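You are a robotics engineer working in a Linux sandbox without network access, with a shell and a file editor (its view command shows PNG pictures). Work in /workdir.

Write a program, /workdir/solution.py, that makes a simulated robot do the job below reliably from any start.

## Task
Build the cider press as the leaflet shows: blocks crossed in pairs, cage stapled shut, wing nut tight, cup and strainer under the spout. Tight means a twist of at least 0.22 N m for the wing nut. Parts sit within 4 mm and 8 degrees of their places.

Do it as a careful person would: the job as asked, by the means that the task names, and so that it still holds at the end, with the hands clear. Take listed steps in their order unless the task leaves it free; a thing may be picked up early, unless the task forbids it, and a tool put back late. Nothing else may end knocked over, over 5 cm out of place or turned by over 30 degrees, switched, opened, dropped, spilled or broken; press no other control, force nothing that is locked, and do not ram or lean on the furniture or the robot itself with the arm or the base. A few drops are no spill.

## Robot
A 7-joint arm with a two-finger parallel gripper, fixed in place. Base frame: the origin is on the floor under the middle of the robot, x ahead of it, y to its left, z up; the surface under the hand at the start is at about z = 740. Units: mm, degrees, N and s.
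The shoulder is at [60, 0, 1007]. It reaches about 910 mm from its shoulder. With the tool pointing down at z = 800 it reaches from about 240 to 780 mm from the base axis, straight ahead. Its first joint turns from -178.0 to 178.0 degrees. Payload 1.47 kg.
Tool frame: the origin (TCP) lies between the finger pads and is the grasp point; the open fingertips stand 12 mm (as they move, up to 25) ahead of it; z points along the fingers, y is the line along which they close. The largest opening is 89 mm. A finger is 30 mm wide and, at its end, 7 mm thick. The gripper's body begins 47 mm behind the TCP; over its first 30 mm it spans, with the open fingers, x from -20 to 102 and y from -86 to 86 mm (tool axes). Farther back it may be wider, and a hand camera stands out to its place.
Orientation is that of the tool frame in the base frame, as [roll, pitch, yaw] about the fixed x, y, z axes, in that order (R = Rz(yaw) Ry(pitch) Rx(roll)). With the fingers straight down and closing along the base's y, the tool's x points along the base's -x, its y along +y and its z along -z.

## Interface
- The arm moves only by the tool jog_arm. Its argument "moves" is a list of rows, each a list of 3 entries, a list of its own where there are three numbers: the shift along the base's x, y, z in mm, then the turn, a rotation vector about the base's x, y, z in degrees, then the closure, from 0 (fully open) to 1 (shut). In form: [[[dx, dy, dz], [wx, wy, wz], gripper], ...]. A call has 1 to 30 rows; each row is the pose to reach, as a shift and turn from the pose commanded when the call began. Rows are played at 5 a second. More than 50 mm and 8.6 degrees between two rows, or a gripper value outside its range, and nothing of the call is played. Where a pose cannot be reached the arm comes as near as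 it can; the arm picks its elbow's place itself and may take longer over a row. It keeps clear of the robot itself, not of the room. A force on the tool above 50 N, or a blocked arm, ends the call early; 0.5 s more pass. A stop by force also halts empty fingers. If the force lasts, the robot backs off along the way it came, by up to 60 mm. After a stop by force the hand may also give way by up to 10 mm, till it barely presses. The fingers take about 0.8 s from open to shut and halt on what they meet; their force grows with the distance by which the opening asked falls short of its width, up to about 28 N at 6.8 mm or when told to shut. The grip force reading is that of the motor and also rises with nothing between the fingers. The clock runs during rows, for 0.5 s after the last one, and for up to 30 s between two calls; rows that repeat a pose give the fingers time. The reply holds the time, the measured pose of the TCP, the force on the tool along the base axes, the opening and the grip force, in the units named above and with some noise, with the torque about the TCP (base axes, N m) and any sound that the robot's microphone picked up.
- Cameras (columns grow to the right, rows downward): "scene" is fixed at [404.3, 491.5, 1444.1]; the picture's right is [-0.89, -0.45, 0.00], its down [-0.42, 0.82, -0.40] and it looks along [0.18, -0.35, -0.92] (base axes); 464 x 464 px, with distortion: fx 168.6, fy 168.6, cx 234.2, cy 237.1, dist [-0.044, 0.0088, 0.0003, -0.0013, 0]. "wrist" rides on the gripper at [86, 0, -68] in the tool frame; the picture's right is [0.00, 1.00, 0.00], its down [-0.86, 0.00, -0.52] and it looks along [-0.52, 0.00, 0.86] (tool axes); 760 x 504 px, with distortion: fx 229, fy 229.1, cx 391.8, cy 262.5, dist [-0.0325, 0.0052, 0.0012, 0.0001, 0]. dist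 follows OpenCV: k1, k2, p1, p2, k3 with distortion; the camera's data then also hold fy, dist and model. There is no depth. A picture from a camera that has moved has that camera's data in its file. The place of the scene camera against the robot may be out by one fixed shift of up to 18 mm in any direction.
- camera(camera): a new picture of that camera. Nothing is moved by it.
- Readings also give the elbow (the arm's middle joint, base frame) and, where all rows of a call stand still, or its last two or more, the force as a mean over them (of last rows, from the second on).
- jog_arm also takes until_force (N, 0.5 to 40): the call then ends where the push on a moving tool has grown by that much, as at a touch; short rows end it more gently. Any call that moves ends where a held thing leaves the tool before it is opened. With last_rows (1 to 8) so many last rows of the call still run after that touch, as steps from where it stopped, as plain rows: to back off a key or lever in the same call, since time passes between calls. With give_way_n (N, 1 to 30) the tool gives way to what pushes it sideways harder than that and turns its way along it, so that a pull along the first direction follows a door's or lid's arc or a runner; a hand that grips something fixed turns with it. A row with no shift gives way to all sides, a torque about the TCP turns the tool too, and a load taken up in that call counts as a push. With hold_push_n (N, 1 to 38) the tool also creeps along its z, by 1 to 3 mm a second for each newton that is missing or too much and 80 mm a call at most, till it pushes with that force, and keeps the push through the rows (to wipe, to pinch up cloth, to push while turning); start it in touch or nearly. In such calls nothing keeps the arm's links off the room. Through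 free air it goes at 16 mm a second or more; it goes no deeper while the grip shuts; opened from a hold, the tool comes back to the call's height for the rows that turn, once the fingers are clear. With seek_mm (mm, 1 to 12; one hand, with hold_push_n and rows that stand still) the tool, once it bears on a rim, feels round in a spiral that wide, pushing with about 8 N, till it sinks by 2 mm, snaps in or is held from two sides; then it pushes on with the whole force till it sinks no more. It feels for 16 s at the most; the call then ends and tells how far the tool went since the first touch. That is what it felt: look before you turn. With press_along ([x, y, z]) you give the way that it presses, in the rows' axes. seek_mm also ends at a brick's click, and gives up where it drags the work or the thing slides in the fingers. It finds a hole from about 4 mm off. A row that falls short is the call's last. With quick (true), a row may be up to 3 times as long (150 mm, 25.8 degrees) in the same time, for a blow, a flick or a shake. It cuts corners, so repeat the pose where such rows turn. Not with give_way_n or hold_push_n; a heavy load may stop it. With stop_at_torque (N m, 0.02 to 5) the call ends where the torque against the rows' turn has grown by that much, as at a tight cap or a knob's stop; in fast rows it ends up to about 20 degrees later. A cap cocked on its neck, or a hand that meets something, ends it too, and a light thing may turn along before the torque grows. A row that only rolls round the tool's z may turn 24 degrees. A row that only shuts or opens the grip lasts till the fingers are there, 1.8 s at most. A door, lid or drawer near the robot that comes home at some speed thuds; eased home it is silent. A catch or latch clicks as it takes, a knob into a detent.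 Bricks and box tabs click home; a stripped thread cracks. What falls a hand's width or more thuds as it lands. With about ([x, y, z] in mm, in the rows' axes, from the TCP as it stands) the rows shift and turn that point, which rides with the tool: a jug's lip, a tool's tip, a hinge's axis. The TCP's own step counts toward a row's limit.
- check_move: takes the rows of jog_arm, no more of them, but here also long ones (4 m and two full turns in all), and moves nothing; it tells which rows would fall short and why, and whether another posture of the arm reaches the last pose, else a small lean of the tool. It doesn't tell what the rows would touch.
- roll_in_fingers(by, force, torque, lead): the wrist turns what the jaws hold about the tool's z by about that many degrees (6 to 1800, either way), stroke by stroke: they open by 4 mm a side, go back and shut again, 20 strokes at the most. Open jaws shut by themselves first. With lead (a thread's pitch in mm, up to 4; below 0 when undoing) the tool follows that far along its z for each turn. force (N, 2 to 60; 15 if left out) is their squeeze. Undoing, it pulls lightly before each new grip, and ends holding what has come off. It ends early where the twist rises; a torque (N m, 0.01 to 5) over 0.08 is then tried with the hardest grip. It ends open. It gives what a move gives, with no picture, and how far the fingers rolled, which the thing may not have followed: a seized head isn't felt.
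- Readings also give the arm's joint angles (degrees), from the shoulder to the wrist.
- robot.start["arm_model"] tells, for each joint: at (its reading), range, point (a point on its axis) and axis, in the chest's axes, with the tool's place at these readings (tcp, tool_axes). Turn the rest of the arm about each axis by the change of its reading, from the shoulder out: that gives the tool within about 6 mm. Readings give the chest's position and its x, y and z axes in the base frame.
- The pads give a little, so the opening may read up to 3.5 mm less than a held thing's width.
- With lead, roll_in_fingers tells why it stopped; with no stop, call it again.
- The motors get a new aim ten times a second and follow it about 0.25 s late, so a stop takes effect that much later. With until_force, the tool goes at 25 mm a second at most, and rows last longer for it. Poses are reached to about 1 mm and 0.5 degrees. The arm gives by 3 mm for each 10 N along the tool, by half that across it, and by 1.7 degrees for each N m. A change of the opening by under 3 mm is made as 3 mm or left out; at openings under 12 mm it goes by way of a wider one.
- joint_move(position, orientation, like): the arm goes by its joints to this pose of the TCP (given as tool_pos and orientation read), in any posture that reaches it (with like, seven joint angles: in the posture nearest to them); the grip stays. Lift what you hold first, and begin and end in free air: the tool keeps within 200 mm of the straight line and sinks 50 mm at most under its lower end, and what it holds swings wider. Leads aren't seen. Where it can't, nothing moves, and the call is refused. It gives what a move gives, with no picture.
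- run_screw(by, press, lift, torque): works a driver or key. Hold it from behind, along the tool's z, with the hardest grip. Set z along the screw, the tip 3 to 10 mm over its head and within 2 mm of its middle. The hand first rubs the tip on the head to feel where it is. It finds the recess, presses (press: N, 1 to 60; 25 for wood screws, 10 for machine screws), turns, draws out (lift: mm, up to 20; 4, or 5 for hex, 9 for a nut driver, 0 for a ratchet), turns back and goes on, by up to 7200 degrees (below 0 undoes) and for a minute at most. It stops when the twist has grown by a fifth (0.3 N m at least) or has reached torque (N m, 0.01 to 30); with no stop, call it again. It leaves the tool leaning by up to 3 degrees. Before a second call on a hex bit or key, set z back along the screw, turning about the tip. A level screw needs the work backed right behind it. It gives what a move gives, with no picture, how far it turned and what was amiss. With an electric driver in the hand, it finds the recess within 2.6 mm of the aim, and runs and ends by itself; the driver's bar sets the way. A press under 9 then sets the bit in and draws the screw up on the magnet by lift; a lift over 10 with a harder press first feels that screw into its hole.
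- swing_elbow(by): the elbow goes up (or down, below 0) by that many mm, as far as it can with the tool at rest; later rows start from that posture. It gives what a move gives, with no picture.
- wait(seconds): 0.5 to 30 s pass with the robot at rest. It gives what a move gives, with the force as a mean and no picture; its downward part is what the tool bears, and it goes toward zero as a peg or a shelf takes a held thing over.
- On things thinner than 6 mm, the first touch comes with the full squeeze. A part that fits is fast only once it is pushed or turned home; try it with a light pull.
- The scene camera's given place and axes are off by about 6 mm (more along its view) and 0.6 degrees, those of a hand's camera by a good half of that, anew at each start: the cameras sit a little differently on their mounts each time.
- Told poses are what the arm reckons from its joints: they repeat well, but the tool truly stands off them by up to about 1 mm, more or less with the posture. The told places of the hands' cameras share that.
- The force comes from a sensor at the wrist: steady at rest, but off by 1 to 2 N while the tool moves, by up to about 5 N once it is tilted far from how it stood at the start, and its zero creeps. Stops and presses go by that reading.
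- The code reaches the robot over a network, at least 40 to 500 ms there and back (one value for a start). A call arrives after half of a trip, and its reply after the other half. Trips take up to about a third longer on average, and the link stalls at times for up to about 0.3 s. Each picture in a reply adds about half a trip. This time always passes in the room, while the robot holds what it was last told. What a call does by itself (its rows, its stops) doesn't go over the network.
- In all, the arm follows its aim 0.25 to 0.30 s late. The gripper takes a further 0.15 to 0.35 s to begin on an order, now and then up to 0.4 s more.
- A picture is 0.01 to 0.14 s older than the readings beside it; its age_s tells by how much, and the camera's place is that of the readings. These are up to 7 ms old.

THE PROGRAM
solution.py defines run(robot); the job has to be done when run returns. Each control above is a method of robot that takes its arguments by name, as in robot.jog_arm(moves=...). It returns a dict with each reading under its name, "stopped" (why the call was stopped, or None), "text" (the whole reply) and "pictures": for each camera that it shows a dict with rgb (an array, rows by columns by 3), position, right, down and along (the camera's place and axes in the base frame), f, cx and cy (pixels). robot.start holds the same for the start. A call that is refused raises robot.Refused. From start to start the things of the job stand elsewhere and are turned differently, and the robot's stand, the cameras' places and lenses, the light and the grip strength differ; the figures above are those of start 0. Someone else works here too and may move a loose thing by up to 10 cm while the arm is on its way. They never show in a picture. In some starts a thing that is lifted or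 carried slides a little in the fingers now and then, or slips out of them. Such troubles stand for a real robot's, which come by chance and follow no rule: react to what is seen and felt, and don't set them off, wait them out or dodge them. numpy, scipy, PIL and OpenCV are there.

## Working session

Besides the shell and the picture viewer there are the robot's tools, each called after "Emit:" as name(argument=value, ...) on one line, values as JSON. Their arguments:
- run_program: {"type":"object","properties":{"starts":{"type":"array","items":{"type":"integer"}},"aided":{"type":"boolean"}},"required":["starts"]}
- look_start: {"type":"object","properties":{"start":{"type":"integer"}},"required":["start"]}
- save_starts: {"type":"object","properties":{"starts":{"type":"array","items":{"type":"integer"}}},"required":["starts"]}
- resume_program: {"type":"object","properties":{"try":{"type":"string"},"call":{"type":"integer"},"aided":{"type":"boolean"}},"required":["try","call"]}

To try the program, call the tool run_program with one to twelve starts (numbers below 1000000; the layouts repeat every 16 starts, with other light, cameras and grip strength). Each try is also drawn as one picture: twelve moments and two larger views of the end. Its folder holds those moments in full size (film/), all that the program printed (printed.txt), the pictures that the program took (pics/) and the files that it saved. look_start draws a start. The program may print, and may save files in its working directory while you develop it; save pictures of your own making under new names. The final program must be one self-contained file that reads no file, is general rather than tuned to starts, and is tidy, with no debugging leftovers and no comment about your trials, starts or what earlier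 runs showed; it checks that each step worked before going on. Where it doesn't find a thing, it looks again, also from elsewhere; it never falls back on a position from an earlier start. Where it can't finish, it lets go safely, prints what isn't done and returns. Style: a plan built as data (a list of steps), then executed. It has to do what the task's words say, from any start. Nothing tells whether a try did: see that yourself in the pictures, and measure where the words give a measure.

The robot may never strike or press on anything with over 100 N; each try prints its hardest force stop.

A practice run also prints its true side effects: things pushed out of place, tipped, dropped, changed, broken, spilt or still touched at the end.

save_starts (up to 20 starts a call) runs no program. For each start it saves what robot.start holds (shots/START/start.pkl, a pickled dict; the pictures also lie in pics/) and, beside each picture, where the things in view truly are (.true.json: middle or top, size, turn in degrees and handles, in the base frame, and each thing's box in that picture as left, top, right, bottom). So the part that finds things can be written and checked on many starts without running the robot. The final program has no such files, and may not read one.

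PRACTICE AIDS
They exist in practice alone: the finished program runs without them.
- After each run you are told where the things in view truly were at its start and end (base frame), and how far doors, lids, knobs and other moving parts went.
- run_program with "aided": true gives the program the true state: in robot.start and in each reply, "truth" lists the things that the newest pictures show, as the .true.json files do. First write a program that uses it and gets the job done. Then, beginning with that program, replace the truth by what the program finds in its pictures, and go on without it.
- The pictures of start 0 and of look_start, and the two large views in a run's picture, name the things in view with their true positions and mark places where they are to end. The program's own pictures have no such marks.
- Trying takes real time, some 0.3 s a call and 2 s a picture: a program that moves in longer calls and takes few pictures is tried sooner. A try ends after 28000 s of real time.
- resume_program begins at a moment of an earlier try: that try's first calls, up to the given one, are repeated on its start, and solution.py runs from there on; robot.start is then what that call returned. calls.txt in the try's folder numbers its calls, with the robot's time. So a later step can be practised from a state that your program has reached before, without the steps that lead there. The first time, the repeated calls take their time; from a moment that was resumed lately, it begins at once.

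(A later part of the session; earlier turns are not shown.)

Emit:
run_program(starts=[47,53,54,55,56,57,58,59,60,61,62,63])

```text
start 47: the program ran to its end; ended at 886 s after 620 calls; force stops 0; side effects: none; picture: runs/022_start47/film.png
truly, at the start (base frame, mm): drain disc middle [463.0, 191.0, 752.0], turned 109.0 degrees; half-moon board middle [469.0, 365.0, 753.0], turned 116.0 degrees; half-moon board middle [611.0, 278.0, 753.0], turned 168.0 degrees; press block middle [363.0, 405.0, 750.0], turned -92.0 degrees; press block middle [410.0, 514.0, 750.0], turned -144.0 degrees; press block middle [298.0, 527.0, 750.0], turned 96.0 degrees; press block middle [524.0, 518.0, 750.0], turned -120.0 degrees; press block middle [639.0, 422.0, 750.0], turned -96.0 degrees; press block middle [726.0, 457.0, 750.0], turned -21.0 degrees; cage half middle [726.0, 39.0, 787.0], turned 173.0 degrees; cage half middle [600.0, -272.0, 787.0], turned -90.0 degrees; cage staple middle [459.0, -556.0, 746.0], turned 62.0 degrees; cage staple middle [673.0, -168.0, 746.0], turned -134.0 degrees; red pressure plate middle [508.0, -388.0, 749.0], turned -65.0 degrees; thrust washer middle [461.0, -489.0, 750.0], turned -106.0 degrees; juice cup middle [371.0, -188.0, 767.0], turned 123.0 degrees
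truly, at the end (base frame, mm): press block middle [510.0, 18.0, 910.0], turned -180.0 degrees; press block middle [511.0, -38.0, 910.0], turned -180.0 degrees; press block middle [482.0, -11.0, 930.0], turned -90.0 degrees; press block middle [538.0, -10.0, 930.0], turned -90.0 degrees; cage half middle [511.0, -52.0, 891.0], turned -90.0 degrees; cage half middle [511.0, 32.0, 891.0], turned 90.0 degrees; cage staple middle [459.0, -556.0, 746.0], turned 62.0 degrees; cage staple middle [689.0, -354.0, 761.0], turned -169.0 degrees; red pressure plate middle [508.0, -388.0, 749.0], turned -65.0 degrees; thrust washer middle [461.0, -489.0, 750.0], turned -106.0 degrees; juice cup middle [371.0, -188.0, 767.0], turned 123.0 degrees; juice strainer middle [384.0, -399.0, 748.0], turned -146.0 degrees; wing nut middle [550.0, -548.0, 758.0], turned -161.0 degrees; staple holder middle [630.0, -420.0, 756.0], turned -90.0 degrees; cider press leaflet middle [834.0, -333.0, 873.0], turned -88.0 degrees; washer peg middle [461.0, -489.0, 748.0], turned -106.0 degrees
staple 1: the staple has slid too far in the fingers
staple 1: the arm finds no way there
staple 1: the arm finds no way there
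staple 1: the arm finds no way there
staple 1: the arm finds no way there
staple 1: the arm finds no way there
staple 1: the arm finds no way there
staple 1: the arm finds no way there
staple 1: the arm finds no way there
staple 1: the arm finds no way there
staple 1: the arm finds no way there
staple 1: the arm finds no way there
staple 1: the arm finds no way there
staple 1: the arm finds no way there
staple 1: the arm finds no way there
staple 1: the arm finds no way there
staple 1: the arm finds no way there
staple 1: the arm finds no way there
staple 1: the arm finds no way there
staple 1: the arm finds no way there
staple 1: the arm finds no way there
staple 1: the arm finds no way there
staple 1: the arm finds no way there
staple 1: the arm finds no way there
staple 1: the arm finds no way there
staple 1: the arm finds no way there
staple 1: the arm finds no way there
staple 1: the arm finds no way there
staple 1: the arm finds no way there
staple 1: the arm finds no way there
staple 1: the arm finds no way there
staple 1: the arm finds no way there
staple 1: the arm finds no way there
staple 1: the arm finds no way there
staple 1: the arm finds no way there
staple 1: the arm finds no way there
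not done: staple 1, staple 2, pressure plate, washer, wing nut, wing nut tight, cup, strainer

start 53: the program ran to its end; ended at 1264 s after 643 calls; force stops 0; side effects: none; picture: runs/022_start53/film.png
truly, at the start (base frame, mm): drain disc middle [331.0, 29.0, 752.0], turned -87.0 degrees; half-moon board middle [347.0, 158.0, 753.0], turned -86.0 degrees; half-moon board middle [547.0, 174.0, 753.0], turned -90.0 degrees; press block middle [320.0, 281.0, 750.0], turned -141.0 degrees; press block middle [370.0, 372.0, 750.0], turned 13.0 degrees; press block middle [536.0, 95.0, 750.0], turned 172.0 degrees; press block middle [789.0, 85.0, 750.0], turned 28.0 degrees; press block middle [516.0, 274.0, 750.0], turned -73.0 degrees; press block middle [660.0, 368.0, 750.0], turned 107.0 degrees; cage half middle [661.0, -63.0, 787.0], turned 101.0 degrees; cage half middle [610.0, -253.0, 787.0], turned 155.0 degrees; cage staple middle [327.0, -443.0, 746.0], turned -2.0 degrees; cage staple middle [491.0, -663.0, 746.0], turned -25.0 degrees; red pressure plate middle [345.0, -540.0, 749.0], turned -115.0 degrees; thrust washer middle [455.0, -581.0, 750.0], turned -105.0 degrees; juice cup middle [518.0, -488.0, 767.0], turned -81.0 degrees
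truly, at the end (base frame, mm): half-moon board middle [460.0, -244.0, 867.0], turned -90.0 degrees; half-moon board middle [459.0, -176.0, 867.0], turned 89.0 degrees; press block middle [461.0, -238.0, 910.0], turned -180.0 degrees; press block middle [432.0, -208.0, 890.0], turned 90.0 degrees; press block middle [487.0, -209.0, 930.0], turned -90.0 degrees; press block middle [459.0, -182.0, 910.0], turned 180.0 degrees; press block middle [432.0, -208.0, 930.0], turned -89.0 degrees; cage half middle [461.0, -168.0, 891.0], turned 90.0 degrees; cage half middle [461.0, -251.0, 891.0], turned -90.0 degrees; cage staple middle [552.0, -209.0, 926.0], turned -91.0 degrees; cage staple middle [370.0, -210.0, 926.0], turned 89.0 degrees; red pressure plate middle [460.0, -210.0, 949.0], turned -113.0 degrees; thrust washer middle [460.0, -209.0, 960.0], turned -66.0 degrees; juice cup middle [460.0, -354.0, 783.0], turned -90.0 degrees; juice strainer middle [460.0, -342.0, 810.0], turned -10.0 degrees; wing nut middle [460.0, -210.0, 980.0], turned 69.0 degrees
block 1: the block isn't where it was seen
the wing nut is tight, 0.1 mm from the height that the leaflet gives it
the cider press is built

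start 54: the program ran to its end; ended at 1133 s after 579 calls; force stops 0; side effects: none; picture: runs/022_start54/film.png
truly, at the start (base frame, mm): drain disc middle [356.0, 100.0, 752.0], turned -17.0 degrees; half-moon board middle [490.0, 450.0, 753.0], turned 85.0 degrees; half-moon board middle [335.0, 284.0, 753.0], turned -163.0 degrees; press block middle [290.0, 434.0, 750.0], turned 75.0 degrees; press block middle [370.0, 475.0, 750.0], turned -87.0 degrees; press block middle [525.0, 326.0, 750.0], turned 165.0 degrees; press block middle [568.0, 168.0, 750.0], turned 162.0 degrees; press block middle [629.0, 470.0, 750.0], turned -82.0 degrees; press block middle [699.0, 198.0, 750.0], turned -172.0 degrees; cage half middle [628.0, 15.0, 787.0], turned -109.0 degrees; cage half middle [510.0, -352.0, 787.0], turned -90.0 degrees; cage staple middle [338.0, -449.0, 746.0], turned 124.0 degrees; cage staple middle [316.0, -692.0, 746.0], turned -132.0 degrees; red pressure plate middle [447.0, -479.0, 749.0], turned -83.0 degrees; thrust washer middle [366.0, -616.0, 750.0], turned -53.0 degrees; juice cup middle [306.0, -273.0, 767.0], turned 0.0 degrees
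truly, at the end (base frame, mm): half-moon board middle [460.0, -144.0, 867.0], turned -90.0 degrees; press block middle [462.0, -82.0, 910.0], turned 179.0 degrees; press block middle [460.0, -138.0, 910.0], turned 180.0 degrees; press block middle [489.0, -110.0, 930.0], turned 89.0 degrees; press block middle [433.0, -110.0, 930.0], turned 89.0 degrees; cage half middle [461.0, -68.0, 891.0], turned 90.0 degrees; cage half middle [460.0, -152.0, 891.0], turned -90.0 degrees; cage staple middle [551.0, -109.0, 926.0], turned -90.0 degrees; cage staple middle [370.0, -110.0, 926.0], turned -90.0 degrees; red pressure plate middle [460.0, -111.0, 949.0], turned -83.0 degrees; thrust washer middle [460.0, -111.0, 960.0], turned -55.0 degrees; juice cup middle [460.0, -254.0, 783.0], turned -90.0 degrees; juice strainer middle [460.0, -242.0, 810.0], turned -9.0 degrees; wing nut middle [460.0, -110.0, 980.0], turned -131.0 degrees; staple holder middle [580.0, -520.0, 756.0], turned -90.0 degrees
the wing nut is tight, -1.0 mm from the height that the leaflet gives it
the cider press is built

start 55: the program ran to its end; ended at 1143 s after 643 calls; force stops 0; side effects: none; picture: runs/022_start55/film.png
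truly, at the start (base frame, mm): drain disc middle [266.0, 214.0, 752.0], turned 120.0 degrees; half-moon board middle [312.0, 388.0, 753.0], turned -74.0 degrees; half-moon board middle [730.0, 509.0, 753.0], turned 49.0 degrees; press block middle [462.0, 346.0, 750.0], turned -11.0 degrees; press block middle [223.0, 504.0, 750.0], turned -90.0 degrees; press block middle [441.0, 209.0, 750.0], turned -3.0 degrees; press block middle [301.0, 607.0, 750.0], turned -78.0 degrees; press block middle [578.0, 580.0, 750.0], turned -121.0 degrees; press block middle [702.0, 270.0, 750.0], turned 133.0 degrees; cage half middle [629.0, 83.0, 787.0], turned -10.0 degrees; cage half middle [455.0, -199.0, 787.0], turned 82.0 degrees; cage staple middle [382.0, -447.0, 746.0], turned -173.0 degrees; cage staple middle [552.0, -103.0, 746.0], turned 143.0 degrees; red pressure plate middle [412.0, -317.0, 749.0], turned -81.0 degrees; thrust washer middle [228.0, -466.0, 750.0], turned -81.0 degrees; juice cup middle [263.0, -43.0, 767.0], turned 77.0 degrees
truly, at the end (base frame, mm): half-moon board middle [410.0, 74.0, 867.0], turned 90.0 degrees; half-moon board middle [411.0, 5.0, 867.0], turned -89.0 degrees; press block middle [411.0, 68.0, 910.0], turned 0.0 degrees; press block middle [411.0, 12.0, 910.0], turned 1.0 degrees; press block middle [439.0, 40.0, 930.0], turned -90.0 degrees; press block middle [382.0, 41.0, 930.0], turned 90.0 degrees; cage half middle [410.0, -2.0, 891.0], turned -90.0 degrees; cage half middle [410.0, 81.0, 891.0], turned 90.0 degrees; cage staple middle [319.0, 40.0, 926.0], turned 90.0 degrees; cage staple middle [501.0, 41.0, 926.0], turned 90.0 degrees; red pressure plate middle [410.0, 40.0, 949.0], turned -81.0 degrees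; thrust washer middle [410.0, 40.0, 960.0], turned -81.0 degrees; juice cup middle [410.0, -103.0, 783.0], turned -89.0 degrees; juice strainer middle [410.0, -92.0, 810.0], turned -92.0 degrees; wing nut middle [410.0, 40.0, 980.0], turned -135.0 degrees; staple holder middle [530.0, -370.0, 756.0], turned -90.0 degrees
the wing nut is tight, 0.0 mm from the height that the leaflet gives it
the cider press is built

start 56: the program ran to its end; ended at 1405 s after 747 calls; force stops 0; side effects: none; picture: runs/022_start56/film.png
truly, at the start (base frame, mm): drain disc middle [332.0, 183.0, 752.0], turned -93.0 degrees; half-moon board middle [350.0, 306.0, 753.0], turned -90.0 degrees; half-moon board middle [525.0, 257.0, 753.0], turned -94.0 degrees; press block middle [306.0, 399.0, 750.0], turned -179.0 degrees; press block middle [375.0, 492.0, 750.0], turned -105.0 degrees; press block middle [636.0, 436.0, 750.0], turned 84.0 degrees; press block middle [496.0, 476.0, 750.0], turned -45.0 degrees; press block middle [796.0, 154.0, 750.0], turned -147.0 degrees; press block middle [535.0, 380.0, 750.0], turned 178.0 degrees; cage half middle [534.0, 130.0, 787.0], turned 76.0 degrees; cage half middle [633.0, -54.0, 787.0], turned 24.0 degrees; cage staple middle [437.0, -563.0, 746.0], turned 9.0 degrees; cage staple middle [533.0, -352.0, 746.0], turned -107.0 degrees; red pressure plate middle [329.0, -409.0, 749.0], turned 97.0 degrees; thrust washer middle [313.0, -525.0, 750.0], turned -59.0 degrees; juice cup middle [342.0, -270.0, 767.0], turned 79.0 degrees
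truly, at the end (base frame, mm): half-moon board middle [460.0, -94.0, 867.0], turned -90.0 degrees; press block middle [431.0, -61.0, 930.0], turned -90.0 degrees; press block middle [462.0, -89.0, 910.0], turned 0.0 degrees; press block middle [488.0, -60.0, 930.0], turned 90.0 degrees; press block middle [460.0, -32.0, 910.0], turned 0.0 degrees; cage half middle [461.0, -19.0, 891.0], turned 90.0 degrees; cage half middle [460.0, -101.0, 891.0], turned -91.0 degrees; cage staple middle [246.0, -32.0, 746.0], turned -67.0 degrees; cage staple middle [551.0, -61.0, 926.0], turned -90.0 degrees; red pressure plate middle [460.0, -61.0, 949.0], turned 97.0 degrees; thrust washer middle [460.0, -61.0, 960.0], turned -60.0 degrees; juice cup middle [460.0, -204.0, 783.0], turned -90.0 degrees; juice strainer middle [460.0, -192.0, 810.0], turned -6.0 degrees; wing nut middle [460.0, -60.0, 980.0], turned -130.0 degrees; staple holder middle [580.0, -470.0, 756.0], turned -90.0 degrees
drain disc: the grip on the drain disc failed
block 1: it slipped out of the fingers
block 3: it slipped out of the fingers
block 3: the grip on the block failed
the wing nut is tight, -0.4 mm from the height that the leaflet gives it
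the cider press is built

start 57: the program ran to its end; ended at 1346 s after 634 calls; force stops 0; side effects: none; picture: runs/022_start57/film.png
truly, at the start (base frame, mm): drain disc middle [353.0, 153.0, 752.0], turned 94.0 degrees; half-moon board middle [373.0, 320.0, 753.0], turned -178.0 degrees; half-moon board middle [646.0, 386.0, 753.0], turned -84.0 degrees; press block middle [478.0, 308.0, 750.0], turned 133.0 degrees; press block middle [455.0, 433.0, 750.0], turned -104.0 degrees; press block middle [731.0, 512.0, 750.0], turned 163.0 degrees; press block middle [303.0, 382.0, 750.0], turned -96.0 degrees; press block middle [469.0, 562.0, 750.0], turned 87.0 degrees; press block middle [520.0, 172.0, 750.0], turned -167.0 degrees; cage half middle [755.0, 32.0, 787.0], turned -167.0 degrees; cage half middle [593.0, -299.0, 787.0], turned -90.0 degrees; cage staple middle [375.0, -433.0, 746.0], turned 58.0 degrees; cage staple middle [434.0, -293.0, 746.0], turned 77.0 degrees; red pressure plate middle [660.0, -526.0, 749.0], turned 83.0 degrees; thrust washer middle [490.0, -399.0, 750.0], turned -122.0 degrees; juice cup middle [663.0, -187.0, 767.0], turned -10.0 degrees
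truly, at the end (base frame, mm): half-moon board middle [510.0, -44.0, 867.0], turned -90.0 degrees; press block middle [512.0, 18.0, 910.0], turned 180.0 degrees; press block middle [510.0, -38.0, 910.0], turned -180.0 degrees; press block middle [538.0, -9.0, 930.0], turned 90.0 degrees; press block middle [482.0, -10.0, 930.0], turned 91.0 degrees; cage half middle [511.0, -52.0, 891.0], turned -90.0 degrees; cage half middle [510.0, 31.0, 891.0], turned 90.0 degrees; cage staple middle [420.0, -10.0, 926.0], turned 90.0 degrees; cage staple middle [601.0, -10.0, 926.0], turned -90.0 degrees; red pressure plate middle [510.0, -9.0, 949.0], turned 83.0 degrees; thrust washer middle [510.0, -11.0, 960.0], turned -121.0 degrees; juice cup middle [510.0, -154.0, 783.0], turned -91.0 degrees; juice strainer middle [510.0, -143.0, 810.0], turned -100.0 degrees; wing nut middle [510.0, -10.0, 980.0], turned -112.0 degrees; washer peg middle [490.0, -399.0, 748.0], turned -122.0 degrees; staple holder middle [629.0, -420.0, 756.0], turned -90.0 degrees
block 2: it slipped out of the fingers
block 6: it slipped out of the fingers
the wing nut is tight, -0.2 mm from the height that the leaflet gives it
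the cider press is built

start 58: the program ran to its end; ended at 1388 s after 699 calls; force stops 0; side effects: none; picture: runs/022_start58/film.png
truly, at the start (base frame, mm): drain disc middle [278.0, 384.0, 752.0], turned -94.0 degrees; half-moon board middle [358.0, 519.0, 753.0], turned -93.0 degrees; half-moon board middle [520.0, 482.0, 753.0], turned 92.0 degrees; press block middle [316.0, 646.0, 750.0], turned -41.0 degrees; press block middle [217.0, 685.0, 750.0], turned -102.0 degrees; press block middle [240.0, 537.0, 750.0], turned 81.0 degrees; press block middle [406.0, 637.0, 750.0], turned 81.0 degrees; press block middle [572.0, 618.0, 750.0], turned -92.0 degrees; press block middle [660.0, 524.0, 750.0], turned 120.0 degrees; cage half middle [485.0, 326.0, 787.0], turned 76.0 degrees; cage half middle [602.0, 114.0, 787.0], turned -45.0 degrees; cage staple middle [368.0, -340.0, 746.0], turned -53.0 degrees; cage staple middle [515.0, -390.0, 746.0], turned 47.0 degrees; red pressure plate middle [320.0, -210.0, 749.0], turned 152.0 degrees; thrust washer middle [302.0, -317.0, 750.0], turned -93.0 degrees; juice cup middle [254.0, 113.0, 767.0], turned 179.0 degrees
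truly, at the end (base frame, mm): half-moon board middle [412.0, 105.0, 867.0], turned -90.0 degrees; press block middle [411.0, 168.0, 910.0], turned -180.0 degrees; press block middle [410.0, 112.0, 910.0], turned 1.0 degrees; press block middle [438.0, 143.0, 930.0], turned -88.0 degrees; press block middle [381.0, 139.0, 930.0], turned 94.0 degrees; cage half middle [410.0, 182.0, 891.0], turned 90.0 degrees; cage half middle [410.0, 99.0, 891.0], turned -90.0 degrees; cage staple middle [501.0, 140.0, 926.0], turned 90.0 degrees; cage staple middle [319.0, 140.0, 926.0], turned 90.0 degrees; red pressure plate middle [410.0, 140.0, 949.0], turned -172.0 degrees; thrust washer middle [411.0, 139.0, 960.0], turned -65.0 degrees; juice cup middle [409.0, -4.0, 783.0], turned -90.0 degrees; juice strainer middle [409.0, 7.0, 810.0], turned 135.0 degrees; wing nut middle [410.0, 140.0, 980.0], turned 94.0 degrees; staple holder middle [530.0, -269.0, 756.0], turned -90.0 degrees
staple 1: the staple has slid too far in the fingers
staple 1: the staple has slid too far in the fingers
the wing nut is tight, -0.7 mm from the height that the leaflet gives it
the cider press is built

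start 59: the program ran to its end; ended at 1733 s after 906 calls; force stops 0; side effects: none; picture: runs/022_start59/film.png
truly, at the start (base frame, mm): drain disc middle [364.0, 224.0, 752.0], turned 167.0 degrees; half-moon board middle [357.0, 356.0, 753.0], turned -91.0 degrees; half-moon board middle [803.0, 246.0, 753.0], turned -82.0 degrees; press block middle [296.0, 571.0, 750.0], turned 77.0 degrees; press block middle [386.0, 445.0, 750.0], turned 14.0 degrees; press block middle [383.0, 541.0, 750.0], turned -146.0 degrees; press block middle [747.0, 436.0, 750.0], turned -97.0 degrees; press block middle [504.0, 510.0, 750.0], turned -84.0 degrees; press block middle [576.0, 417.0, 750.0], turned 81.0 degrees; cage half middle [567.0, 191.0, 787.0], turned 88.0 degrees; cage half middle [664.0, 56.0, 787.0], turned -66.0 degrees; cage staple middle [309.0, -315.0, 746.0], turned 47.0 degrees; cage staple middle [453.0, -428.0, 746.0], turned -145.0 degrees; red pressure plate middle [580.0, -270.0, 749.0], turned -17.0 degrees; thrust washer middle [351.0, -479.0, 750.0], turned -101.0 degrees; juice cup middle [434.0, -313.0, 767.0], turned 134.0 degrees
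truly, at the end (base frame, mm): half-moon board middle [460.0, -44.0, 867.0], turned -90.0 degrees; press block middle [461.0, 18.0, 910.0], turned -180.0 degrees; press block middle [489.0, -11.0, 930.0], turned -91.0 degrees; press block middle [432.0, -10.0, 930.0], turned -90.0 degrees; press block middle [460.0, -38.0, 910.0], turned 0.0 degrees; cage half middle [460.0, 32.0, 891.0], turned 90.0 degrees; cage half middle [460.0, -52.0, 891.0], turned -90.0 degrees; cage staple middle [550.0, -11.0, 926.0], turned -90.0 degrees; cage staple middle [369.0, -9.0, 926.0], turned -90.0 degrees; red pressure plate middle [460.0, -10.0, 949.0], turned -24.0 degrees; thrust washer middle [460.0, -11.0, 960.0], turned -104.0 degrees; juice cup middle [460.0, -154.0, 783.0], turned -90.0 degrees; juice strainer middle [459.0, -142.0, 810.0], turned 1.0 degrees; wing nut middle [460.0, -10.0, 980.0], turned 49.0 degrees; staple holder middle [578.0, -421.0, 756.0], turned -90.0 degrees
block 1: it slipped out of the fingers
staple 1: the staple has slid too far in the fingers
staple 1: it slipped out of the fingers
staple 1: it slipped out of the fingers
staple 1: the staple has slid too far in the fingers
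staple 2: it slipped out of the fingers
the wing nut is tight, -0.4 mm from the height that the leaflet gives it
the cider press is built

start 60: the program ran to its end; ended at 1222 s after 616 calls; force stops 0; side effects: none; picture: runs/022_start60/film.png
truly, at the start (base frame, mm): drain disc middle [321.0, 447.0, 752.0], turned -47.0 degrees; half-moon board middle [183.0, 410.0, 753.0], turned 45.0 degrees; half-moon board middle [336.0, 766.0, 753.0], turned -14.0 degrees; press block middle [-4.0, 571.0, 750.0], turned 100.0 degrees; press block middle [192.0, 587.0, 750.0], turned -50.0 degrees; press block middle [258.0, 627.0, 750.0], turned -92.0 degrees; press block middle [44.0, 683.0, 750.0], turned 87.0 degrees; press block middle [507.0, 594.0, 750.0], turned -142.0 degrees; press block middle [140.0, 811.0, 750.0], turned 91.0 degrees; cage half middle [575.0, 469.0, 787.0], turned -58.0 degrees; cage half middle [654.0, 216.0, 787.0], turned -24.0 degrees; cage staple middle [700.0, -38.0, 746.0], turned -97.0 degrees; red pressure plate middle [887.0, -166.0, 749.0], turned -65.0 degrees; thrust washer middle [661.0, -141.0, 750.0], turned -48.0 degrees; juice cup middle [728.0, 95.0, 767.0], turned 119.0 degrees; juice strainer middle [581.0, 28.0, 748.0], turned -152.0 degrees
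truly, at the end (base frame, mm): half-moon board middle [451.0, 342.0, 867.0], turned 136.0 degrees; half-moon board middle [498.0, 295.0, 867.0], turned -45.0 degrees; press block middle [454.0, 300.0, 890.0], turned -45.0 degrees; press block middle [454.0, 338.0, 910.0], turned -135.0 degrees; press block middle [494.0, 298.0, 910.0], turned 45.0 degrees; press block middle [455.0, 298.0, 930.0], turned 135.0 degrees; press block middle [494.0, 338.0, 930.0], turned -45.0 degrees; cage half middle [503.0, 289.0, 891.0], turned -45.0 degrees; cage half middle [444.0, 348.0, 891.0], turned 135.0 degrees; cage staple middle [538.0, 383.0, 926.0], turned 135.0 degrees; cage staple middle [409.0, 254.0, 926.0], turned 135.0 degrees; red pressure plate middle [474.0, 318.0, 949.0], turned -6.0 degrees; thrust washer middle [475.0, 318.0, 960.0], turned -48.0 degrees; juice cup middle [576.0, 217.0, 783.0], turned -45.0 degrees; juice strainer middle [568.0, 226.0, 810.0], turned -151.0 degrees; wing nut middle [474.0, 318.0, 980.0], turned 110.0 degrees
the wing nut is tight, -0.1 mm from the height that the leaflet gives it
the cider press is built

start 61: the program ran to its end; ended at 1277 s after 662 calls; force stops 0; side effects: none; picture: runs/022_start61/film.png
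truly, at the start (base frame, mm): drain disc middle [250.0, 214.0, 752.0], turned 111.0 degrees; half-moon board middle [285.0, 417.0, 753.0], turned 101.0 degrees; half-moon board middle [422.0, 254.0, 753.0], turned 147.0 degrees; press block middle [264.0, 534.0, 750.0], turned 72.0 degrees; press block middle [445.0, 383.0, 750.0], turned 24.0 degrees; press block middle [415.0, 545.0, 750.0], turned -127.0 degrees; press block middle [562.0, 369.0, 750.0], turned 43.0 degrees; press block middle [655.0, 606.0, 750.0], turned -82.0 degrees; press block middle [581.0, 622.0, 750.0], turned 124.0 degrees; cage half middle [562.0, 132.0, 787.0], turned -178.0 degrees; cage half middle [499.0, -220.0, 787.0], turned -89.0 degrees; cage staple middle [268.0, -383.0, 746.0], turned -40.0 degrees; cage staple middle [531.0, -463.0, 746.0], turned 78.0 degrees; red pressure plate middle [367.0, -388.0, 749.0], turned 79.0 degrees; thrust washer middle [254.0, -463.0, 750.0], turned -119.0 degrees; juice cup middle [320.0, -174.0, 767.0], turned 148.0 degrees
truly, at the end (base frame, mm): half-moon board middle [411.0, 73.0, 867.0], turned 90.0 degrees; half-moon board middle [410.0, 5.0, 867.0], turned -90.0 degrees; press block middle [411.0, 12.0, 910.0], turned 179.0 degrees; press block middle [411.0, 68.0, 910.0], turned 0.0 degrees; press block middle [438.0, 39.0, 930.0], turned 90.0 degrees; press block middle [382.0, 40.0, 930.0], turned 90.0 degrees; cage half middle [411.0, -2.0, 891.0], turned -90.0 degrees; cage half middle [411.0, 81.0, 891.0], turned 90.0 degrees; cage staple middle [501.0, 40.0, 926.0], turned 90.0 degrees; cage staple middle [319.0, 39.0, 926.0], turned 90.0 degrees; red pressure plate middle [409.0, 39.0, 949.0], turned 77.0 degrees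; thrust washer middle [410.0, 40.0, 960.0], turned -112.0 degrees; juice cup middle [410.0, -103.0, 783.0], turned -90.0 degrees; juice strainer middle [410.0, -93.0, 810.0], turned 92.0 degrees; wing nut middle [410.0, 40.0, 980.0], turned 54.0 degrees; staple holder middle [530.0, -370.0, 756.0], turned -90.0 degrees
block 2: it slipped out of the fingers
staple 2: it slipped out of the fingers
wing nut: the wing nut isn't where it was seen
the wing nut is tight, -1.0 mm from the height that the leaflet gives it
the cider press is built

start 62: the program ran to its end; ended at 1169 s after 635 calls; force stops 0; side effects: none; picture: runs/022_start62/film.png
truly, at the start (base frame, mm): drain disc middle [352.0, 159.0, 752.0], turned -81.0 degrees; half-moon board middle [286.0, 303.0, 753.0], turned -83.0 degrees; half-moon board middle [568.0, 359.0, 753.0], turned 88.0 degrees; press block middle [432.0, 305.0, 750.0], turned 72.0 degrees; press block middle [352.0, 493.0, 750.0], turned 99.0 degrees; press block middle [257.0, 419.0, 750.0], turned -150.0 degrees; press block middle [433.0, 469.0, 750.0], turned 100.0 degrees; press block middle [662.0, 112.0, 750.0], turned -9.0 degrees; press block middle [723.0, 355.0, 750.0], turned -160.0 degrees; cage half middle [600.0, -78.0, 787.0], turned 23.0 degrees; cage half middle [388.0, -312.0, 787.0], turned -79.0 degrees; cage staple middle [537.0, -542.0, 746.0], turned -2.0 degrees; cage staple middle [419.0, -638.0, 746.0], turned 161.0 degrees; red pressure plate middle [398.0, -498.0, 749.0], turned 82.0 degrees; thrust washer middle [277.0, -560.0, 750.0], turned -61.0 degrees; juice cup middle [235.0, -83.0, 767.0], turned -166.0 degrees
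truly, at the end (base frame, mm): half-moon board middle [411.0, -94.0, 867.0], turned -90.0 degrees; press block middle [409.0, -33.0, 910.0], turned -1.0 degrees; press block middle [410.0, -88.0, 910.0], turned 0.0 degrees; press block middle [382.0, -59.0, 930.0], turned 90.0 degrees; press block middle [439.0, -59.0, 930.0], turned 90.0 degrees; cage half middle [410.0, -101.0, 891.0], turned -90.0 degrees; cage half middle [410.0, -18.0, 891.0], turned 90.0 degrees; cage staple middle [501.0, -60.0, 926.0], turned 89.0 degrees; cage staple middle [318.0, -59.0, 926.0], turned -90.0 degrees; red pressure plate middle [410.0, -61.0, 949.0], turned 82.0 degrees; thrust washer middle [410.0, -61.0, 960.0], turned -62.0 degrees; juice cup middle [409.0, -205.0, 783.0], turned -94.0 degrees; juice strainer middle [410.0, -193.0, 810.0], turned -36.0 degrees; wing nut middle [410.0, -60.0, 980.0], turned -133.0 degrees; staple holder middle [530.0, -470.0, 756.0], turned -90.0 degrees
the wing nut is tight, -0.4 mm from the height that the leaflet gives it
the cider press is built

start 63: the program ran to its end; ended at 971 s after 607 calls; force stops 0; side effects: none; picture: runs/022_start63/film.png
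truly, at the start (base frame, mm): drain disc middle [462.0, 191.0, 752.0], turned 109.0 degrees; half-moon board middle [469.0, 365.0, 753.0], turned 116.0 degrees; half-moon board middle [611.0, 278.0, 753.0], turned 168.0 degrees; press block middle [362.0, 405.0, 750.0], turned -92.0 degrees; press block middle [410.0, 514.0, 750.0], turned -144.0 degrees; press block middle [298.0, 527.0, 750.0], turned 96.0 degrees; press block middle [524.0, 519.0, 750.0], turned -120.0 degrees; press block middle [639.0, 422.0, 750.0], turned -96.0 degrees; press block middle [726.0, 457.0, 750.0], turned -21.0 degrees; cage half middle [726.0, 40.0, 787.0], turned 173.0 degrees; cage half middle [600.0, -272.0, 787.0], turned -90.0 degrees; cage staple middle [459.0, -556.0, 746.0], turned 62.0 degrees; cage staple middle [673.0, -168.0, 746.0], turned -134.0 degrees; red pressure plate middle [508.0, -388.0, 749.0], turned -65.0 degrees; thrust washer middle [461.0, -489.0, 750.0], turned -106.0 degrees; juice cup middle [371.0, -188.0, 767.0], turned 123.0 degrees
truly, at the end (base frame, mm): press block middle [510.0, 17.0, 910.0], turned 179.0 degrees; press block middle [511.0, -38.0, 910.0], turned 179.0 degrees; press block middle [482.0, -9.0, 930.0], turned -90.0 degrees; press block middle [538.0, -9.0, 930.0], turned -90.0 degrees; cage half middle [510.0, -52.0, 891.0], turned -90.0 degrees; cage half middle [510.0, 31.0, 891.0], turned 90.0 degrees; cage staple middle [778.0, -251.0, 757.0], turned 141.0 degrees; red pressure plate middle [508.0, -388.0, 749.0], turned -65.0 degrees; juice cup middle [371.0, -188.0, 767.0], turned 123.0 degrees; juice strainer middle [384.0, -399.0, 748.0], turned -146.0 degrees; wing nut middle [550.0, -548.0, 758.0], turned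 -161.0 degrees; cider press leaflet middle [872.0, -336.0, 873.0], turned -93.0 degrees; staple holder middle [630.0, -420.0, 756.0], turned -90.0 degrees
half-moon board 1: it slipped out of the fingers
half-moon board 1: it slipped out of the fingers
staple 1: it slipped out of the fingers
staple 1: the arm finds no way there
staple 1: the arm finds no way there
staple 1: the arm finds no way there
staple 1: the arm finds no way there
staple 1: the arm finds no way there
staple 1: the arm finds no way there
staple 1: the arm finds no way there
staple 1: the arm finds no way there
staple 1: the arm finds no way there
staple 1: the arm finds no way there
staple 1: the arm finds no way there
staple 1: the arm finds no way there
staple 1: the arm finds no way there
staple 1: the arm finds no way there
staple 1: the arm finds no way there
staple 1: the arm finds no way there
staple 1: the arm finds no way there
staple 1: the arm finds no way there
staple 1: the arm finds no way there
staple 1: the arm finds no way there
staple 1: the arm finds no way there
staple 1: the arm finds no way there
staple 1: the arm finds no way there
staple 1: the arm finds no way there
staple 1: the arm finds no way there
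staple 1: the arm finds no way there
staple 1: the arm finds no way there
staple 1: the arm finds no way there
staple 1: the arm finds no way there
staple 1: the arm finds no way there
staple 1: the arm finds no way there
staple 1: the arm finds no way there
staple 1: the arm finds no way there
staple 1: the arm finds no way there
staple 1: the arm finds no way there
staple 1: the arm finds no way there
staple 1: the arm finds no way there
staple 1: the arm finds no way there
not done: staple 1, staple 2, pressure plate, washer, wing nut, wing nut tight, cup, strainer
```

```bash
cd /workdir; for r in 022_start47 022_start63; do echo == $r; awk '/STEP staple 1/,/STEP staple 2/' runs/$r/log.txt | cut -c1-200 | head -120 | tail -75; done
```

```text
== 022_start47
[348] SETBACK in carry : the staple has slid too far in the fingers
[348]   route 15 [286, 276, 202, 112, 99]
[350]    swing_elbow {'by': 60} [509.3 261.2 842.1] F [ 0.  -0.3 -0.3] gap 36.1 
[350]   skim True q [  3.9  20.5  28.  115.1 -13.   47.2  39.4]
[351]    held staple [-3.1 -0.1  9.4] [-0.1 -9.7  0.2] SLID
[352]    jog_arm {'until_force': 8} [509.  261.  854.6] F [ 0.1 -0.2 -0.9] gap 36.1 
[353]    held staple [-3.1 -0.1  9.5] [-0.  -9.7  0.1] SLID
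[354]    jog_arm {'until_force': 10} [505.9 261.3 851. ] F [ 0.   0.1 -0.4] gap 36.1 
[355]    held staple [ 0.1 -0.   0. ] [-0.  -0.3  0.1] 
[357]    jog_arm {'until_force': 8} [505.3 260.8 806.2] F [-0.1 -0.1 -0.4] gap 36.1 
[357]   lowered, short by [ 0.2  0.3 -0.1] [-0.3  0.1  0.2] offset [ 0.4 -1.3  0.7]
[359]  LOSE staple [505.6 259.3 852.2] t=709
[360]   placed off [  5.7  -0.7 -29.3] [ 52.2 -52.3  78.5]
[367]   found staple [495.9 265.6 746.2] stance 0 up [-0.  0. 10.] 
[371]   found staple [496.2 264.8 746.2] stance 0 up [-0.  0. 10.] 
[371]  take staple [483.4 265.7 740.2] -94 lean 0 -> 0 skew 0 w 35 cost 0.0 RELAY
[375]    jog_arm {'until_force': 10} [482.1 268.  810.9] F [ 0.3 -0.1  0. ] gap 56.2 
[376]    locate staple [-0.6  0.  -0.4] [ 0.  -0.1 -0.4] sup 0.68
[377]    jog_arm {'until_force': 8} [482.7 267.2 765.6] F [-0.2  0.  -0.1] gap 56.2 
[379]   gap 36.1 of 35
[379]   route 8 [71, 68, 71]
[380]   skim True q [ 24.3  19.8   5.9 119.3  -2.9  41.2   2. ]
[381]    held staple [-0.2 -0.1 -0.1] [0.1 0.1 0.2] 
[382]    jog_arm {'until_force': 10} [498.7 254.3 810.7] F [-0.2 -0.1 -0.4] gap 36.1 
[383]    held staple [-0.2 -0.1 -0.1] [0.  0.2 0.3] 
[385]    jog_arm {'until_force': 8} [499.4 255.3 765.8] F [ 0.  -0.4  0.2] gap 36.1 
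[385]   lowered, short by [-0.2 -0.6 -0.3] [-0.1 -0.  -0.3] offset [ 0.4 -1.1  0.4]
[388]    locate staple [ 0.2 -0.  -0.1] [ 0. -0. -0.] sup 0.73
[389]   placed off [ 0.4  0.6 -0.1] [ 0.  -0.   0.3]
[393]   found staple [510.4 262.2 745.5] stance 0 up [-0.  0. 10.] 
[393]  take staple [499.4 255.6 739.5] -59 lean -55 -> 35 skew 0 w 35 cost 3.7 
[397]    jog_arm {'until_force': 10} [491.9 252.1 812.4] F [-0.3 -0.2  0.1] gap 57.4 
[398]    locate staple [ 1.1 -0.4  0.4] [-0.  -0.  -0.3] sup 0.83
[399]    jog_arm {'until_force': 8} [492.  251.9 767.3] F [-0.3  0.   0.4] gap 57.4 
[401]   gap 36.1 of 35
[401]   route 39 [89, 179, 225, 260, 270, 262, 249, 225, 175, 115, 90, 94, 99]
[404]    swing_elbow {'by': 60} [ 627.1 -263.9  829.7] F [ 0.  -0.2 -0.3] gap 36.1 
[405]   skim False q [-51.7  77.7  66.1  28.2 130.4 -60.3 -40.2]
[408] REFUSED joint_move it found no way there; nothing moved
[409] REFUSED joint_move it found no way there; nothing moved
[410] REFUSED joint_move it found no way there; nothing moved
[411] REFUSED joint_move it found no way there; nothing moved
[412] REFUSED joint_move it found no way there; nothing moved
[413] REFUSED joint_move it found no way there; nothing moved
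[413] SETBACK in travel : the arm finds no way there
[413]   NO ROUTE
[414] REFUSED joint_move it found no way there; nothing moved
[415] REFUSED joint_move it found no way there; nothing moved
[416] REFUSED joint_move it found no way there; nothing moved
[417] REFUSED joint_move it found no way there; nothing moved
[418] REFUSED joint_move it found no way there; nothing moved
[419] REFUSED joint_move it found no way there; nothing moved
[419] SETBACK in travel : the arm finds no way there
[419]   NO ROUTE
[420] REFUSED joint_move it found no way there; nothing moved
[421] REFUSED joint_move it found no way there; nothing moved
[422] REFUSED joint_move it found no way there; nothing moved
[423] REFUSED joint_move it found no way there; nothing moved
[424] REFUSED joint_move it found no way there; nothing moved
[425] REFUSED joint_move it found no way there; nothing moved
[425] SETBACK in travel : the arm finds no way there
[425]   NO ROUTE
[426] REFUSED joint_move it found no way there; nothing moved
[427] REFUSED joint_move it found no way there; nothing moved
[428] REFUSED joint_move it found no way there; nothing moved
[429] REFUSED joint_move it found no way there; nothing moved
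[430] REFUSED joint_move it found no way there; nothing moved
[431] REFUSED joint_move it found no way there; nothing moved
[431] SETBACK in travel : the arm finds no way there
[431]   NO ROUTE
[432] REFUSED joint_move it found no way there; nothing moved
[433] REFUSED joint_move it found no way there; nothing moved
[434] REFUSED joint_move it found no way there; nothing moved
[435] REFUSED joint_move it found no way there; nothing moved
[436] REFUSED joint_move it found no way there; nothing moved
== 022_start63
[385] REFUSED joint_move it found no way there; nothing moved
[386] REFUSED joint_move it found no way there; nothing moved
[387] REFUSED joint_move it found no way there; nothing moved
[387] SETBACK in travel : the arm finds no way there
[387]   NO ROUTE
[388] REFUSED joint_move it found no way there; nothing moved
[389] REFUSED joint_move it found no way there; nothing moved
[390] REFUSED joint_move it found no way there; nothing moved
[391] REFUSED joint_move it found no way there; nothing moved
[392] REFUSED joint_move it found no way there; nothing moved
[393] REFUSED joint_move it found no way there; nothing moved
[393] SETBACK in travel : the arm finds no way there
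[393]   NO ROUTE
[394] REFUSED joint_move it found no way there; nothing moved
[395] REFUSED joint_move it found no way there; nothing moved
[396] REFUSED joint_move it found no way there; nothing moved
[397] REFUSED joint_move it found no way there; nothing moved
[398] REFUSED joint_move it found no way there; nothing moved
[399] REFUSED joint_move it found no way there; nothing moved
[399] SETBACK in travel : the arm finds no way there
[399]   NO ROUTE
[400] REFUSED joint_move it found no way there; nothing moved
[401] REFUSED joint_move it found no way there; nothing moved
[402] REFUSED joint_move it found no way there; nothing moved
[403] REFUSED joint_move it found no way there; nothing moved
[404] REFUSED joint_move it found no way there; nothing moved
[405] REFUSED joint_move it found no way there; nothing moved
[405] SETBACK in travel : the arm finds no way there
[405]   NO ROUTE
[406] REFUSED joint_move it found no way there; nothing moved
[407] REFUSED joint_move it found no way there; nothing moved
[408] REFUSED joint_move it found no way there; nothing moved
[409] REFUSED joint_move it found no way there; nothing moved
[410] REFUSED joint_move it found no way there; nothing moved
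[411] REFUSED joint_move it found no way there; nothing moved
[411] SETBACK in travel : the arm finds no way there
[411]   NO ROUTE
[412] REFUSED joint_move it found no way there; nothing moved
[413] REFUSED joint_move it found no way there; nothing moved
[414] REFUSED joint_move it found no way there; nothing moved
[415] REFUSED joint_move it found no way there; nothing moved
[416] REFUSED joint_move it found no way there; nothing moved
[417] REFUSED joint_move it found no way there; nothing moved
[417] SETBACK in travel : the arm finds no way there
[417]   NO ROUTE
[418] REFUSED joint_move it found no way there; nothing moved
[419] REFUSED joint_move it found no way there; nothing moved
[420] REFUSED joint_move it found no way there; nothing moved
[421] REFUSED joint_move it found no way there; nothing moved
[422] REFUSED joint_move it found no way there; nothing moved
[423] REFUSED joint_move it found no way there; nothing moved
[423] SETBACK in travel : the arm finds no way there
[423]   NO ROUTE
[424] REFUSED joint_move it found no way there; nothing moved
[425] REFUSED joint_move it found no way there; nothing moved
[426] REFUSED joint_move it found no way there; nothing moved
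[427] REFUSED joint_move it found no way there; nothing moved
[428] REFUSED joint_move it found no way there; nothing moved
[429] REFUSED joint_move it found no way there; nothing moved
[429] SETBACK in travel : the arm finds no way there
[429]   NO ROUTE
[430] REFUSED joint_move it found no way there; nothing moved
[431] REFUSED joint_move it found no way there; nothing moved
[432] REFUSED joint_move it found no way there; nothing moved
[433] REFUSED joint_move it found no way there; nothing moved
[434] REFUSED joint_move it found no way there; nothing moved
[435] REFUSED joint_move it found no way there; nothing moved
[435] SETBACK in travel : the arm finds no way there
[435]   NO ROUTE
[436] REFUSED joint_move it found no way there; nothing moved
[437] REFUSED joint_move it found no way there; nothing moved
[438] REFUSED joint_move it found no way there; nothing moved
[439] REFUSED joint_move it found no way there; nothing moved
[440] REFUSED joint_move it found no way there; nothing moved
[441] REFUSED joint_move it found no way there; nothing moved
```

```bash
cd /workdir; awk '/STEP staple 1/,/STEP pressure/' runs/022_start56/log.txt | grep -E 'STEP|take|SETBACK|LOSE|found|room|SHOVE|placed|stopped|look|held' | cut -c1-200; cat dev/log.py
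```

```text
[346] STEP staple 1 t=686 real=1293
[350]  take staple [ 519.3 -348.3  740.2] -106 lean 0 -> 0 skew 0 w 35 cost 0.0 RELAY
[365]    held staple [ 0.1 -0.2  0.1] [ 0.   0.3 -0. ] 
[367]    held staple [ 0.  -0.2  0.1] [ 0.1  0.2 -0.1] 
[373]   placed off [0.5 0.1 0. ] [ 0.   0.  -0.5]
[377]  take staple [496.7 292.6 739.6] 60 lean -55 -> 35 skew 0 w 35 cost 4.5 
[394]    held staple [ 0.2 -0.3  0.2] [ 0.1  0.6 -0.1] 
[396]    held staple [ 0.2 -0.2  0.2] [ 0.1  0.5 -0.1] 
[402]   placed off [-0.3  1.   0.1] [-0. -0. -0.]
[402]  take staple [ 607.6 -469.7  781.5] 90 lean 12 -> 12 skew 0 w 35 cost 0.6 
[417]    held staple [-0.5 -0.3 -0.5] [ 0.2 -0.1  0.3] 
[419]    held staple [-0.2  0.  -0.2] [ 0.3 -0.3 -0.1] 
[425]   placed off [ 0.2 -0.7  0.1] [-0.  -0.   0.1]
[425] STEP staple 2 t=836 real=1507
[429]  take staple [ 437.1 -575.   740.1] 9 lean 0 -> 0 skew 0 w 35 cost 0.0 RELAY
[444]    held staple [0.1 0.3 0.1] [-0.2  0.   0.1] 
[446]    held staple [0.2 0.3 0.2] [-0.3 -0.   0.1] 
[452]   placed off [-0.4  1.1  0. ] [-0.  -0.   0.2]
[456]  take staple [496.7 292.4 739.6] 60 lean -55 -> 35 skew 0 w 35 cost 4.5 
[473]    held staple [ 0.3 -0.4  0.2] [ 0.6  0.6 -0.4] 
[475]    held staple [ 0.2 -0.3  0.2] [ 0.5  0.3 -0.6] 
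[481]   placed off [-1.9 -0.4 -0.2] [ 0.  -0.  -0.6]
[481]  take staple [ 606.  -470.8  781.2] 90 lean 12 -> 12 skew 0 w 35 cost 1.3 
[496]    held staple [-0.2 -0.  -0.2] [ 0.7  0.1 -0.5] 
[498]    held staple [-0.3 -0.3 -0.2] [ 0.5 -0.2 -0.3] 
[507]    held staple [ 0.6 -0.1  0.5] [-0.2 -0.3  0.3] 
[509]    jog_arm {'until_force': 8} [365.5 -58.7 988.5] F [ 0.   0.2 -0.6] gap 36.0 stopped in row 5: the force on the tool changed by as much as was asked; the commanded pose now lies on the row's li
[511]    held staple [ 0.3 -0.2  0.3] [-0.4 -1.1  0.5] 
[513]    jog_arm {'until_force': 8} [364.2 -59.8 988.4] F [-0.3  0.6 -0.1] gap 36.0 stopped in row 5: the force on the tool changed by as much as was asked; the commanded pose now lies on the row's li
[515]    held staple [ 0.2 -0.1  0.2] [-0.4 -0.6  0.3] 
[517]    jog_arm {'until_force': 8} [367.1 -58.8 963.9] F [-0.3  0.2 -0.1] gap 36.0 stopped in row 9: the force on the tool changed by as much as was asked; the commanded pose now lies on the row's li
[524]    held staple [0.5 0.  0.4] [-0.2 -0.6  0.4] 
[526]    jog_arm {'until_force': 8} [363.4 -59.  988.7] F [-0.6  0.6 -0.8] gap 36.0 stopped in row 4: the force on the tool changed by as much as was asked; the commanded pose now lies on the row's li
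[528]    held staple [ 0.2 -0.1  0.3] [ 0.2 -0.9  0.2] 
[530]    jog_arm {'until_force': 8} [363.8 -58.6 988.4] F [-0.4  0.3 -0.4] gap 36.0 stopped in row 5: the force on the tool changed by as much as was asked; the commanded pose now lies on the row's li
[532]    held staple [-0.  -0.2  0.1] [ 0.2 -0.3 -0.1] 
[534]    jog_arm {'until_force': 8} [365.8 -58.2 988.3] F [-0.3  0.6 -0.7] gap 36.0 stopped in row 4: the force on the tool changed by as much as was asked; the commanded pose now lies on the row's li
[536]    held staple [ 0.  -0.1  0.1] [ 0.2  0.8 -0. ] 
[538]    jog_arm {'until_force': 8} [362.4 -59.2 964. ] F [-0.8  0.2 -0.1] gap 36.0 stopped in row 9: the force on the tool changed by as much as was asked; the commanded pose now lies on the row's li
[542]   placed off [-1.5 -1.3 -0. ] [0.  0.  0.4]
[542] STEP pressure plate t=1040 real=1832


# ---- development logging (not part of the final program)
import time, pickle, traceback
np.set_printoptions(precision=1, suppress=True, linewidth=200)
_log = open('log.txt', 'w'); _n = [0]; _T0 = time.time(); _B = [None]
def L(*a): print('[%d]' % _n[0], *a, file=_log, flush=True)
class _Robot:
    def __init__(s, r): s.r, s.start, s.Refused = r, r.start, r.Refused
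    def __getattr__(s, name):
        def call(**k):
            try: out = getattr(s.r, name)(**k)
            except s.r.Refused as e:
                _n[0] += 1; L('REFUSED', name, e); raise
            _n[0] += 1
            if name != 'camera':
                extra = {a: b for a, b in k.items() if a not in ('moves', 'position', 'orientation', 'like')}
                snd = [l for l in out['text'].split('\n') if 'sound' in l or 'heard' in l]
                if out['stopped'] or extra or snd or name not in ('jog_arm', 'joint_move') or VERBOSE:
                    L('  ', name, extra or '', np.array(out['tool_pos']), 'F', np.array(out['wrist_force']), 'gap', out['finger_gap'], out['stopped'] or '', *snd)
            return out
        return call
VERBOSE = False
_names = {id(k.shape): k.name for k in KINDS}
def _draw(view, shape, pose, others, tag):
    p, _ = visible_edges(shape, pose, view, others)
    u = view.project(apply(pose, p)); im = cv2.resize(view.rgb[..., ::-1], None, fx=2, fy=2, interpolation=cv2.INTER_CUBIC)
    for a in (u + 0.5) * 2 - 0.5: cv2.circle(im, (int(round(a[0])), int(round(a[1]))), 1, (0, 255, 0), -1)
    cv2.imwrite('f%03d_%s.jpg' % (_n[0], tag.replace(' ', '_')), im)
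_locate = locate
def locate(shape, guess, view, leeway, others, period, *a):
    pose, sup = _locate(shape, guess, view, leeway, others, period, *a)
    d, r = between(guess, pose); nm = _names.get(id(shape))
    L('   locate', nm, d, r, 'sup %.2f' % sup)
    _draw(view, shape, pose, others, str(nm))
    if sup < 0.6 or np.linalg.norm(d) > 4: _keep(view, 'loc', name=nm, guess=guess, pose=pose)
    return pose, sup
_locate_held = locate_held
def locate_held(shape, guess, point, view, others):
    pose, slid = _locate_held(shape, guess, point, view, others)
    nm = _names.get(id(shape)); R = view.tool[:3, :3].T
    L('   held', nm, R @ (apply(pose, point) - apply(guess, point)), R @ between(guess, pose)[1], 'SLID' if slid else '')
    _draw(view, shape, pose, others, 'held_' + str(nm))
    if slid: _keep(view, 'held', name=nm, guess=guess, pose=pose, point=point)
    return pose, slid
def _pack(view): return dict(rgb=view.rgb, tool=view.tool, mount=view.mount, gap=view.gap, focus=view.focus, centre=view.centre, warp=view.warp)
def _keep(view, tag, **k):
    pickle.dump(dict(view=_pack(view), state=_state(_B[0]), **k), open('k%03d_%s.pkl' % (_n[0], tag), 'wb'))
def _wrap(cls, name, before=None, after=None):
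    f = getattr(cls, name)
    def g(self, *a, **k):
        if before: before(self, *a, **k)
        try: out = f(self, *a, **k)
        except Setback as e:
            if not getattr(e, 'told', 0): L('SETBACK in', name, ':', e); e.told = 1
            raise
        if after: after(self, out, *a, **k)
        return out
    setattr(cls, name, g)
def _lean(p): return round(-np.degrees(np.arcsin(p[2, 0])))
def _state(b):
    return dict(things=[(t.kind.name, t.pose, t.sure, t.built) for t in b.scene.things], mount=b.arm.mount, told=b.arm.told_mount, frame=b.scene.frame, offset=b.arm.offset)
def _before_do(b, step):
    _B[0] = b
    L('STEP', step.name, 't=%.0f real=%.0f' % (b.arm.reading['t'], time.time() - _T0)); pickle.dump(_state(b), open('state%03d.pkl' % _n[0], 'wb'))
def _after_put(b, out, tr, exact=False):
    d, r = between(tr.place.pose(tr.put.angle), b.just_seen.pose); L('  placed off', d, r)
_update = Scene.update
def _upd(sc, view, centre):
    old = [(t, t.pose, t.sure) for t in sc.things]; n = len(sc.things)
    _update(sc, view, centre)
    ch = [(t.kind.name, p[:2, 3], t.pose[:2, 3], s, t.sure) for t, p, s in old if s != t.sure or apart(p, t.pose)[0] > 4] + [('new', t.kind.name, t.pose[:2, 3]) for t in sc.things[n:]]
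    if ch: L('   update', *ch); _keep(view, 'upd', centre=centre)
Scene.update = _upd
_wrap(Builder, 'do', _before_do)
_wrap(Builder, 'take', lambda b, th, tr: L(' take', th.kind.name, th.pose[:3, 3], round(yaw_of(th.pose)), 'lean', _lean(tr.take.way[-1]), '->', _lean(tr.put.way[-1]), 'skew', tr.grip.skew, 'w', tr.grip.width, 'cost %.1f' % tr.cost, '' if tr.place.supports else 'RELAY'),
      lambda b, o, th, tr: L('  gap', b.arm.gap, 'of', tr.grip.width))
_wrap(Builder, 'put', None, _after_put)
_wrap(Builder, 'lower', None, lambda b, way, tr: L('  lowered, short by', *between(b.arm.pose, way[-1]), 'offset', b.arm.offset))
for _m in ('install', 'tighten', 'let_go', 'grasp', 'travel', 'put_aside', 'carry'): _wrap(Builder, _m)
def _after_find(b, o, th):
    if th.falls: L('  found', th.kind.name, th.middle, 'stance', th.kind.stances.index(th.stance), 'up', th.pose[2, :3] * 10, 'way_out' if th.way_out else '')
_wrap(Builder, 'find_again', None, _after_find)
_wrap(Builder, 'make_room', lambda b, th: L(' make room for', th.kind.name))
_wrap(Builder, 'shove', lambda b, th, v, push: L(' SHOVE', th.kind.name, th.middle, push, 'lean', _lean(v.way[-1])))
_wrap(Builder, 'lose', lambda b, th: L(' LOSE', th.kind.name, b.arm.pose[:3, 3], 't=%.0f' % b.arm.reading['t']))
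_wrap(Builder, 'skim', None, lambda b, o, r: L('  skim', o, 'q', b.arm.angles))
_wrap(Planner, 'route', None, lambda p, r, st, *a: L('  route', len(r), [int(x[2, 3] - TABLE) for x in r[::3]]) if r else L('  NO ROUTE'))
_search = Scene.search
def _srch(sc, views, frame, half, kinds=KINDS, least=0.8):
    if len(views) > 1 and any(t.fallen for t in sc.things):
        pickle.dump(dict(views=[_pack(v) for v in views], state=_state(_B[0]), frame=frame, half=half, haunts=[(t.kind.name, t.haunts) for t in sc.things if t.fallen]), open('k%03d_fall.pkl' % _n[0], 'wb'))
    _search(sc, views, frame, half, kinds, least)
Scene.search = _srch
_wrap(Builder, 'survey', lambda b, *a: L(' survey', *a))
_wrap(Builder, 'wring', None, lambda b, o, idle: L('  wring', o, 'idle %.2f twist %.2f' % (idle, b.arm.twist)))
_wrap(Builder, 'prepare', None, lambda b, o, st: L('press', b.press.pose[:3, 3], '%.2f' % yaw_of(b.press.pose), 'mount', *between(np.eye(4), inverse(b.arm.told_mount) @ b.arm.mount), 'offset', b.arm.offset, 'missing', [k.name for k in KINDS if len(b.scene.of(k)) < k.count]))
_run = run
def run(robot):
    try: _run(_Robot(robot))
    except Exception: L(traceback.format_exc()); print('crashed')
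    if _B[0]: pickle.dump(_state(_B[0]), open('state_end.pkl', 'wb'))
    L('END real=%.0f' % (time.time() - _T0))
```

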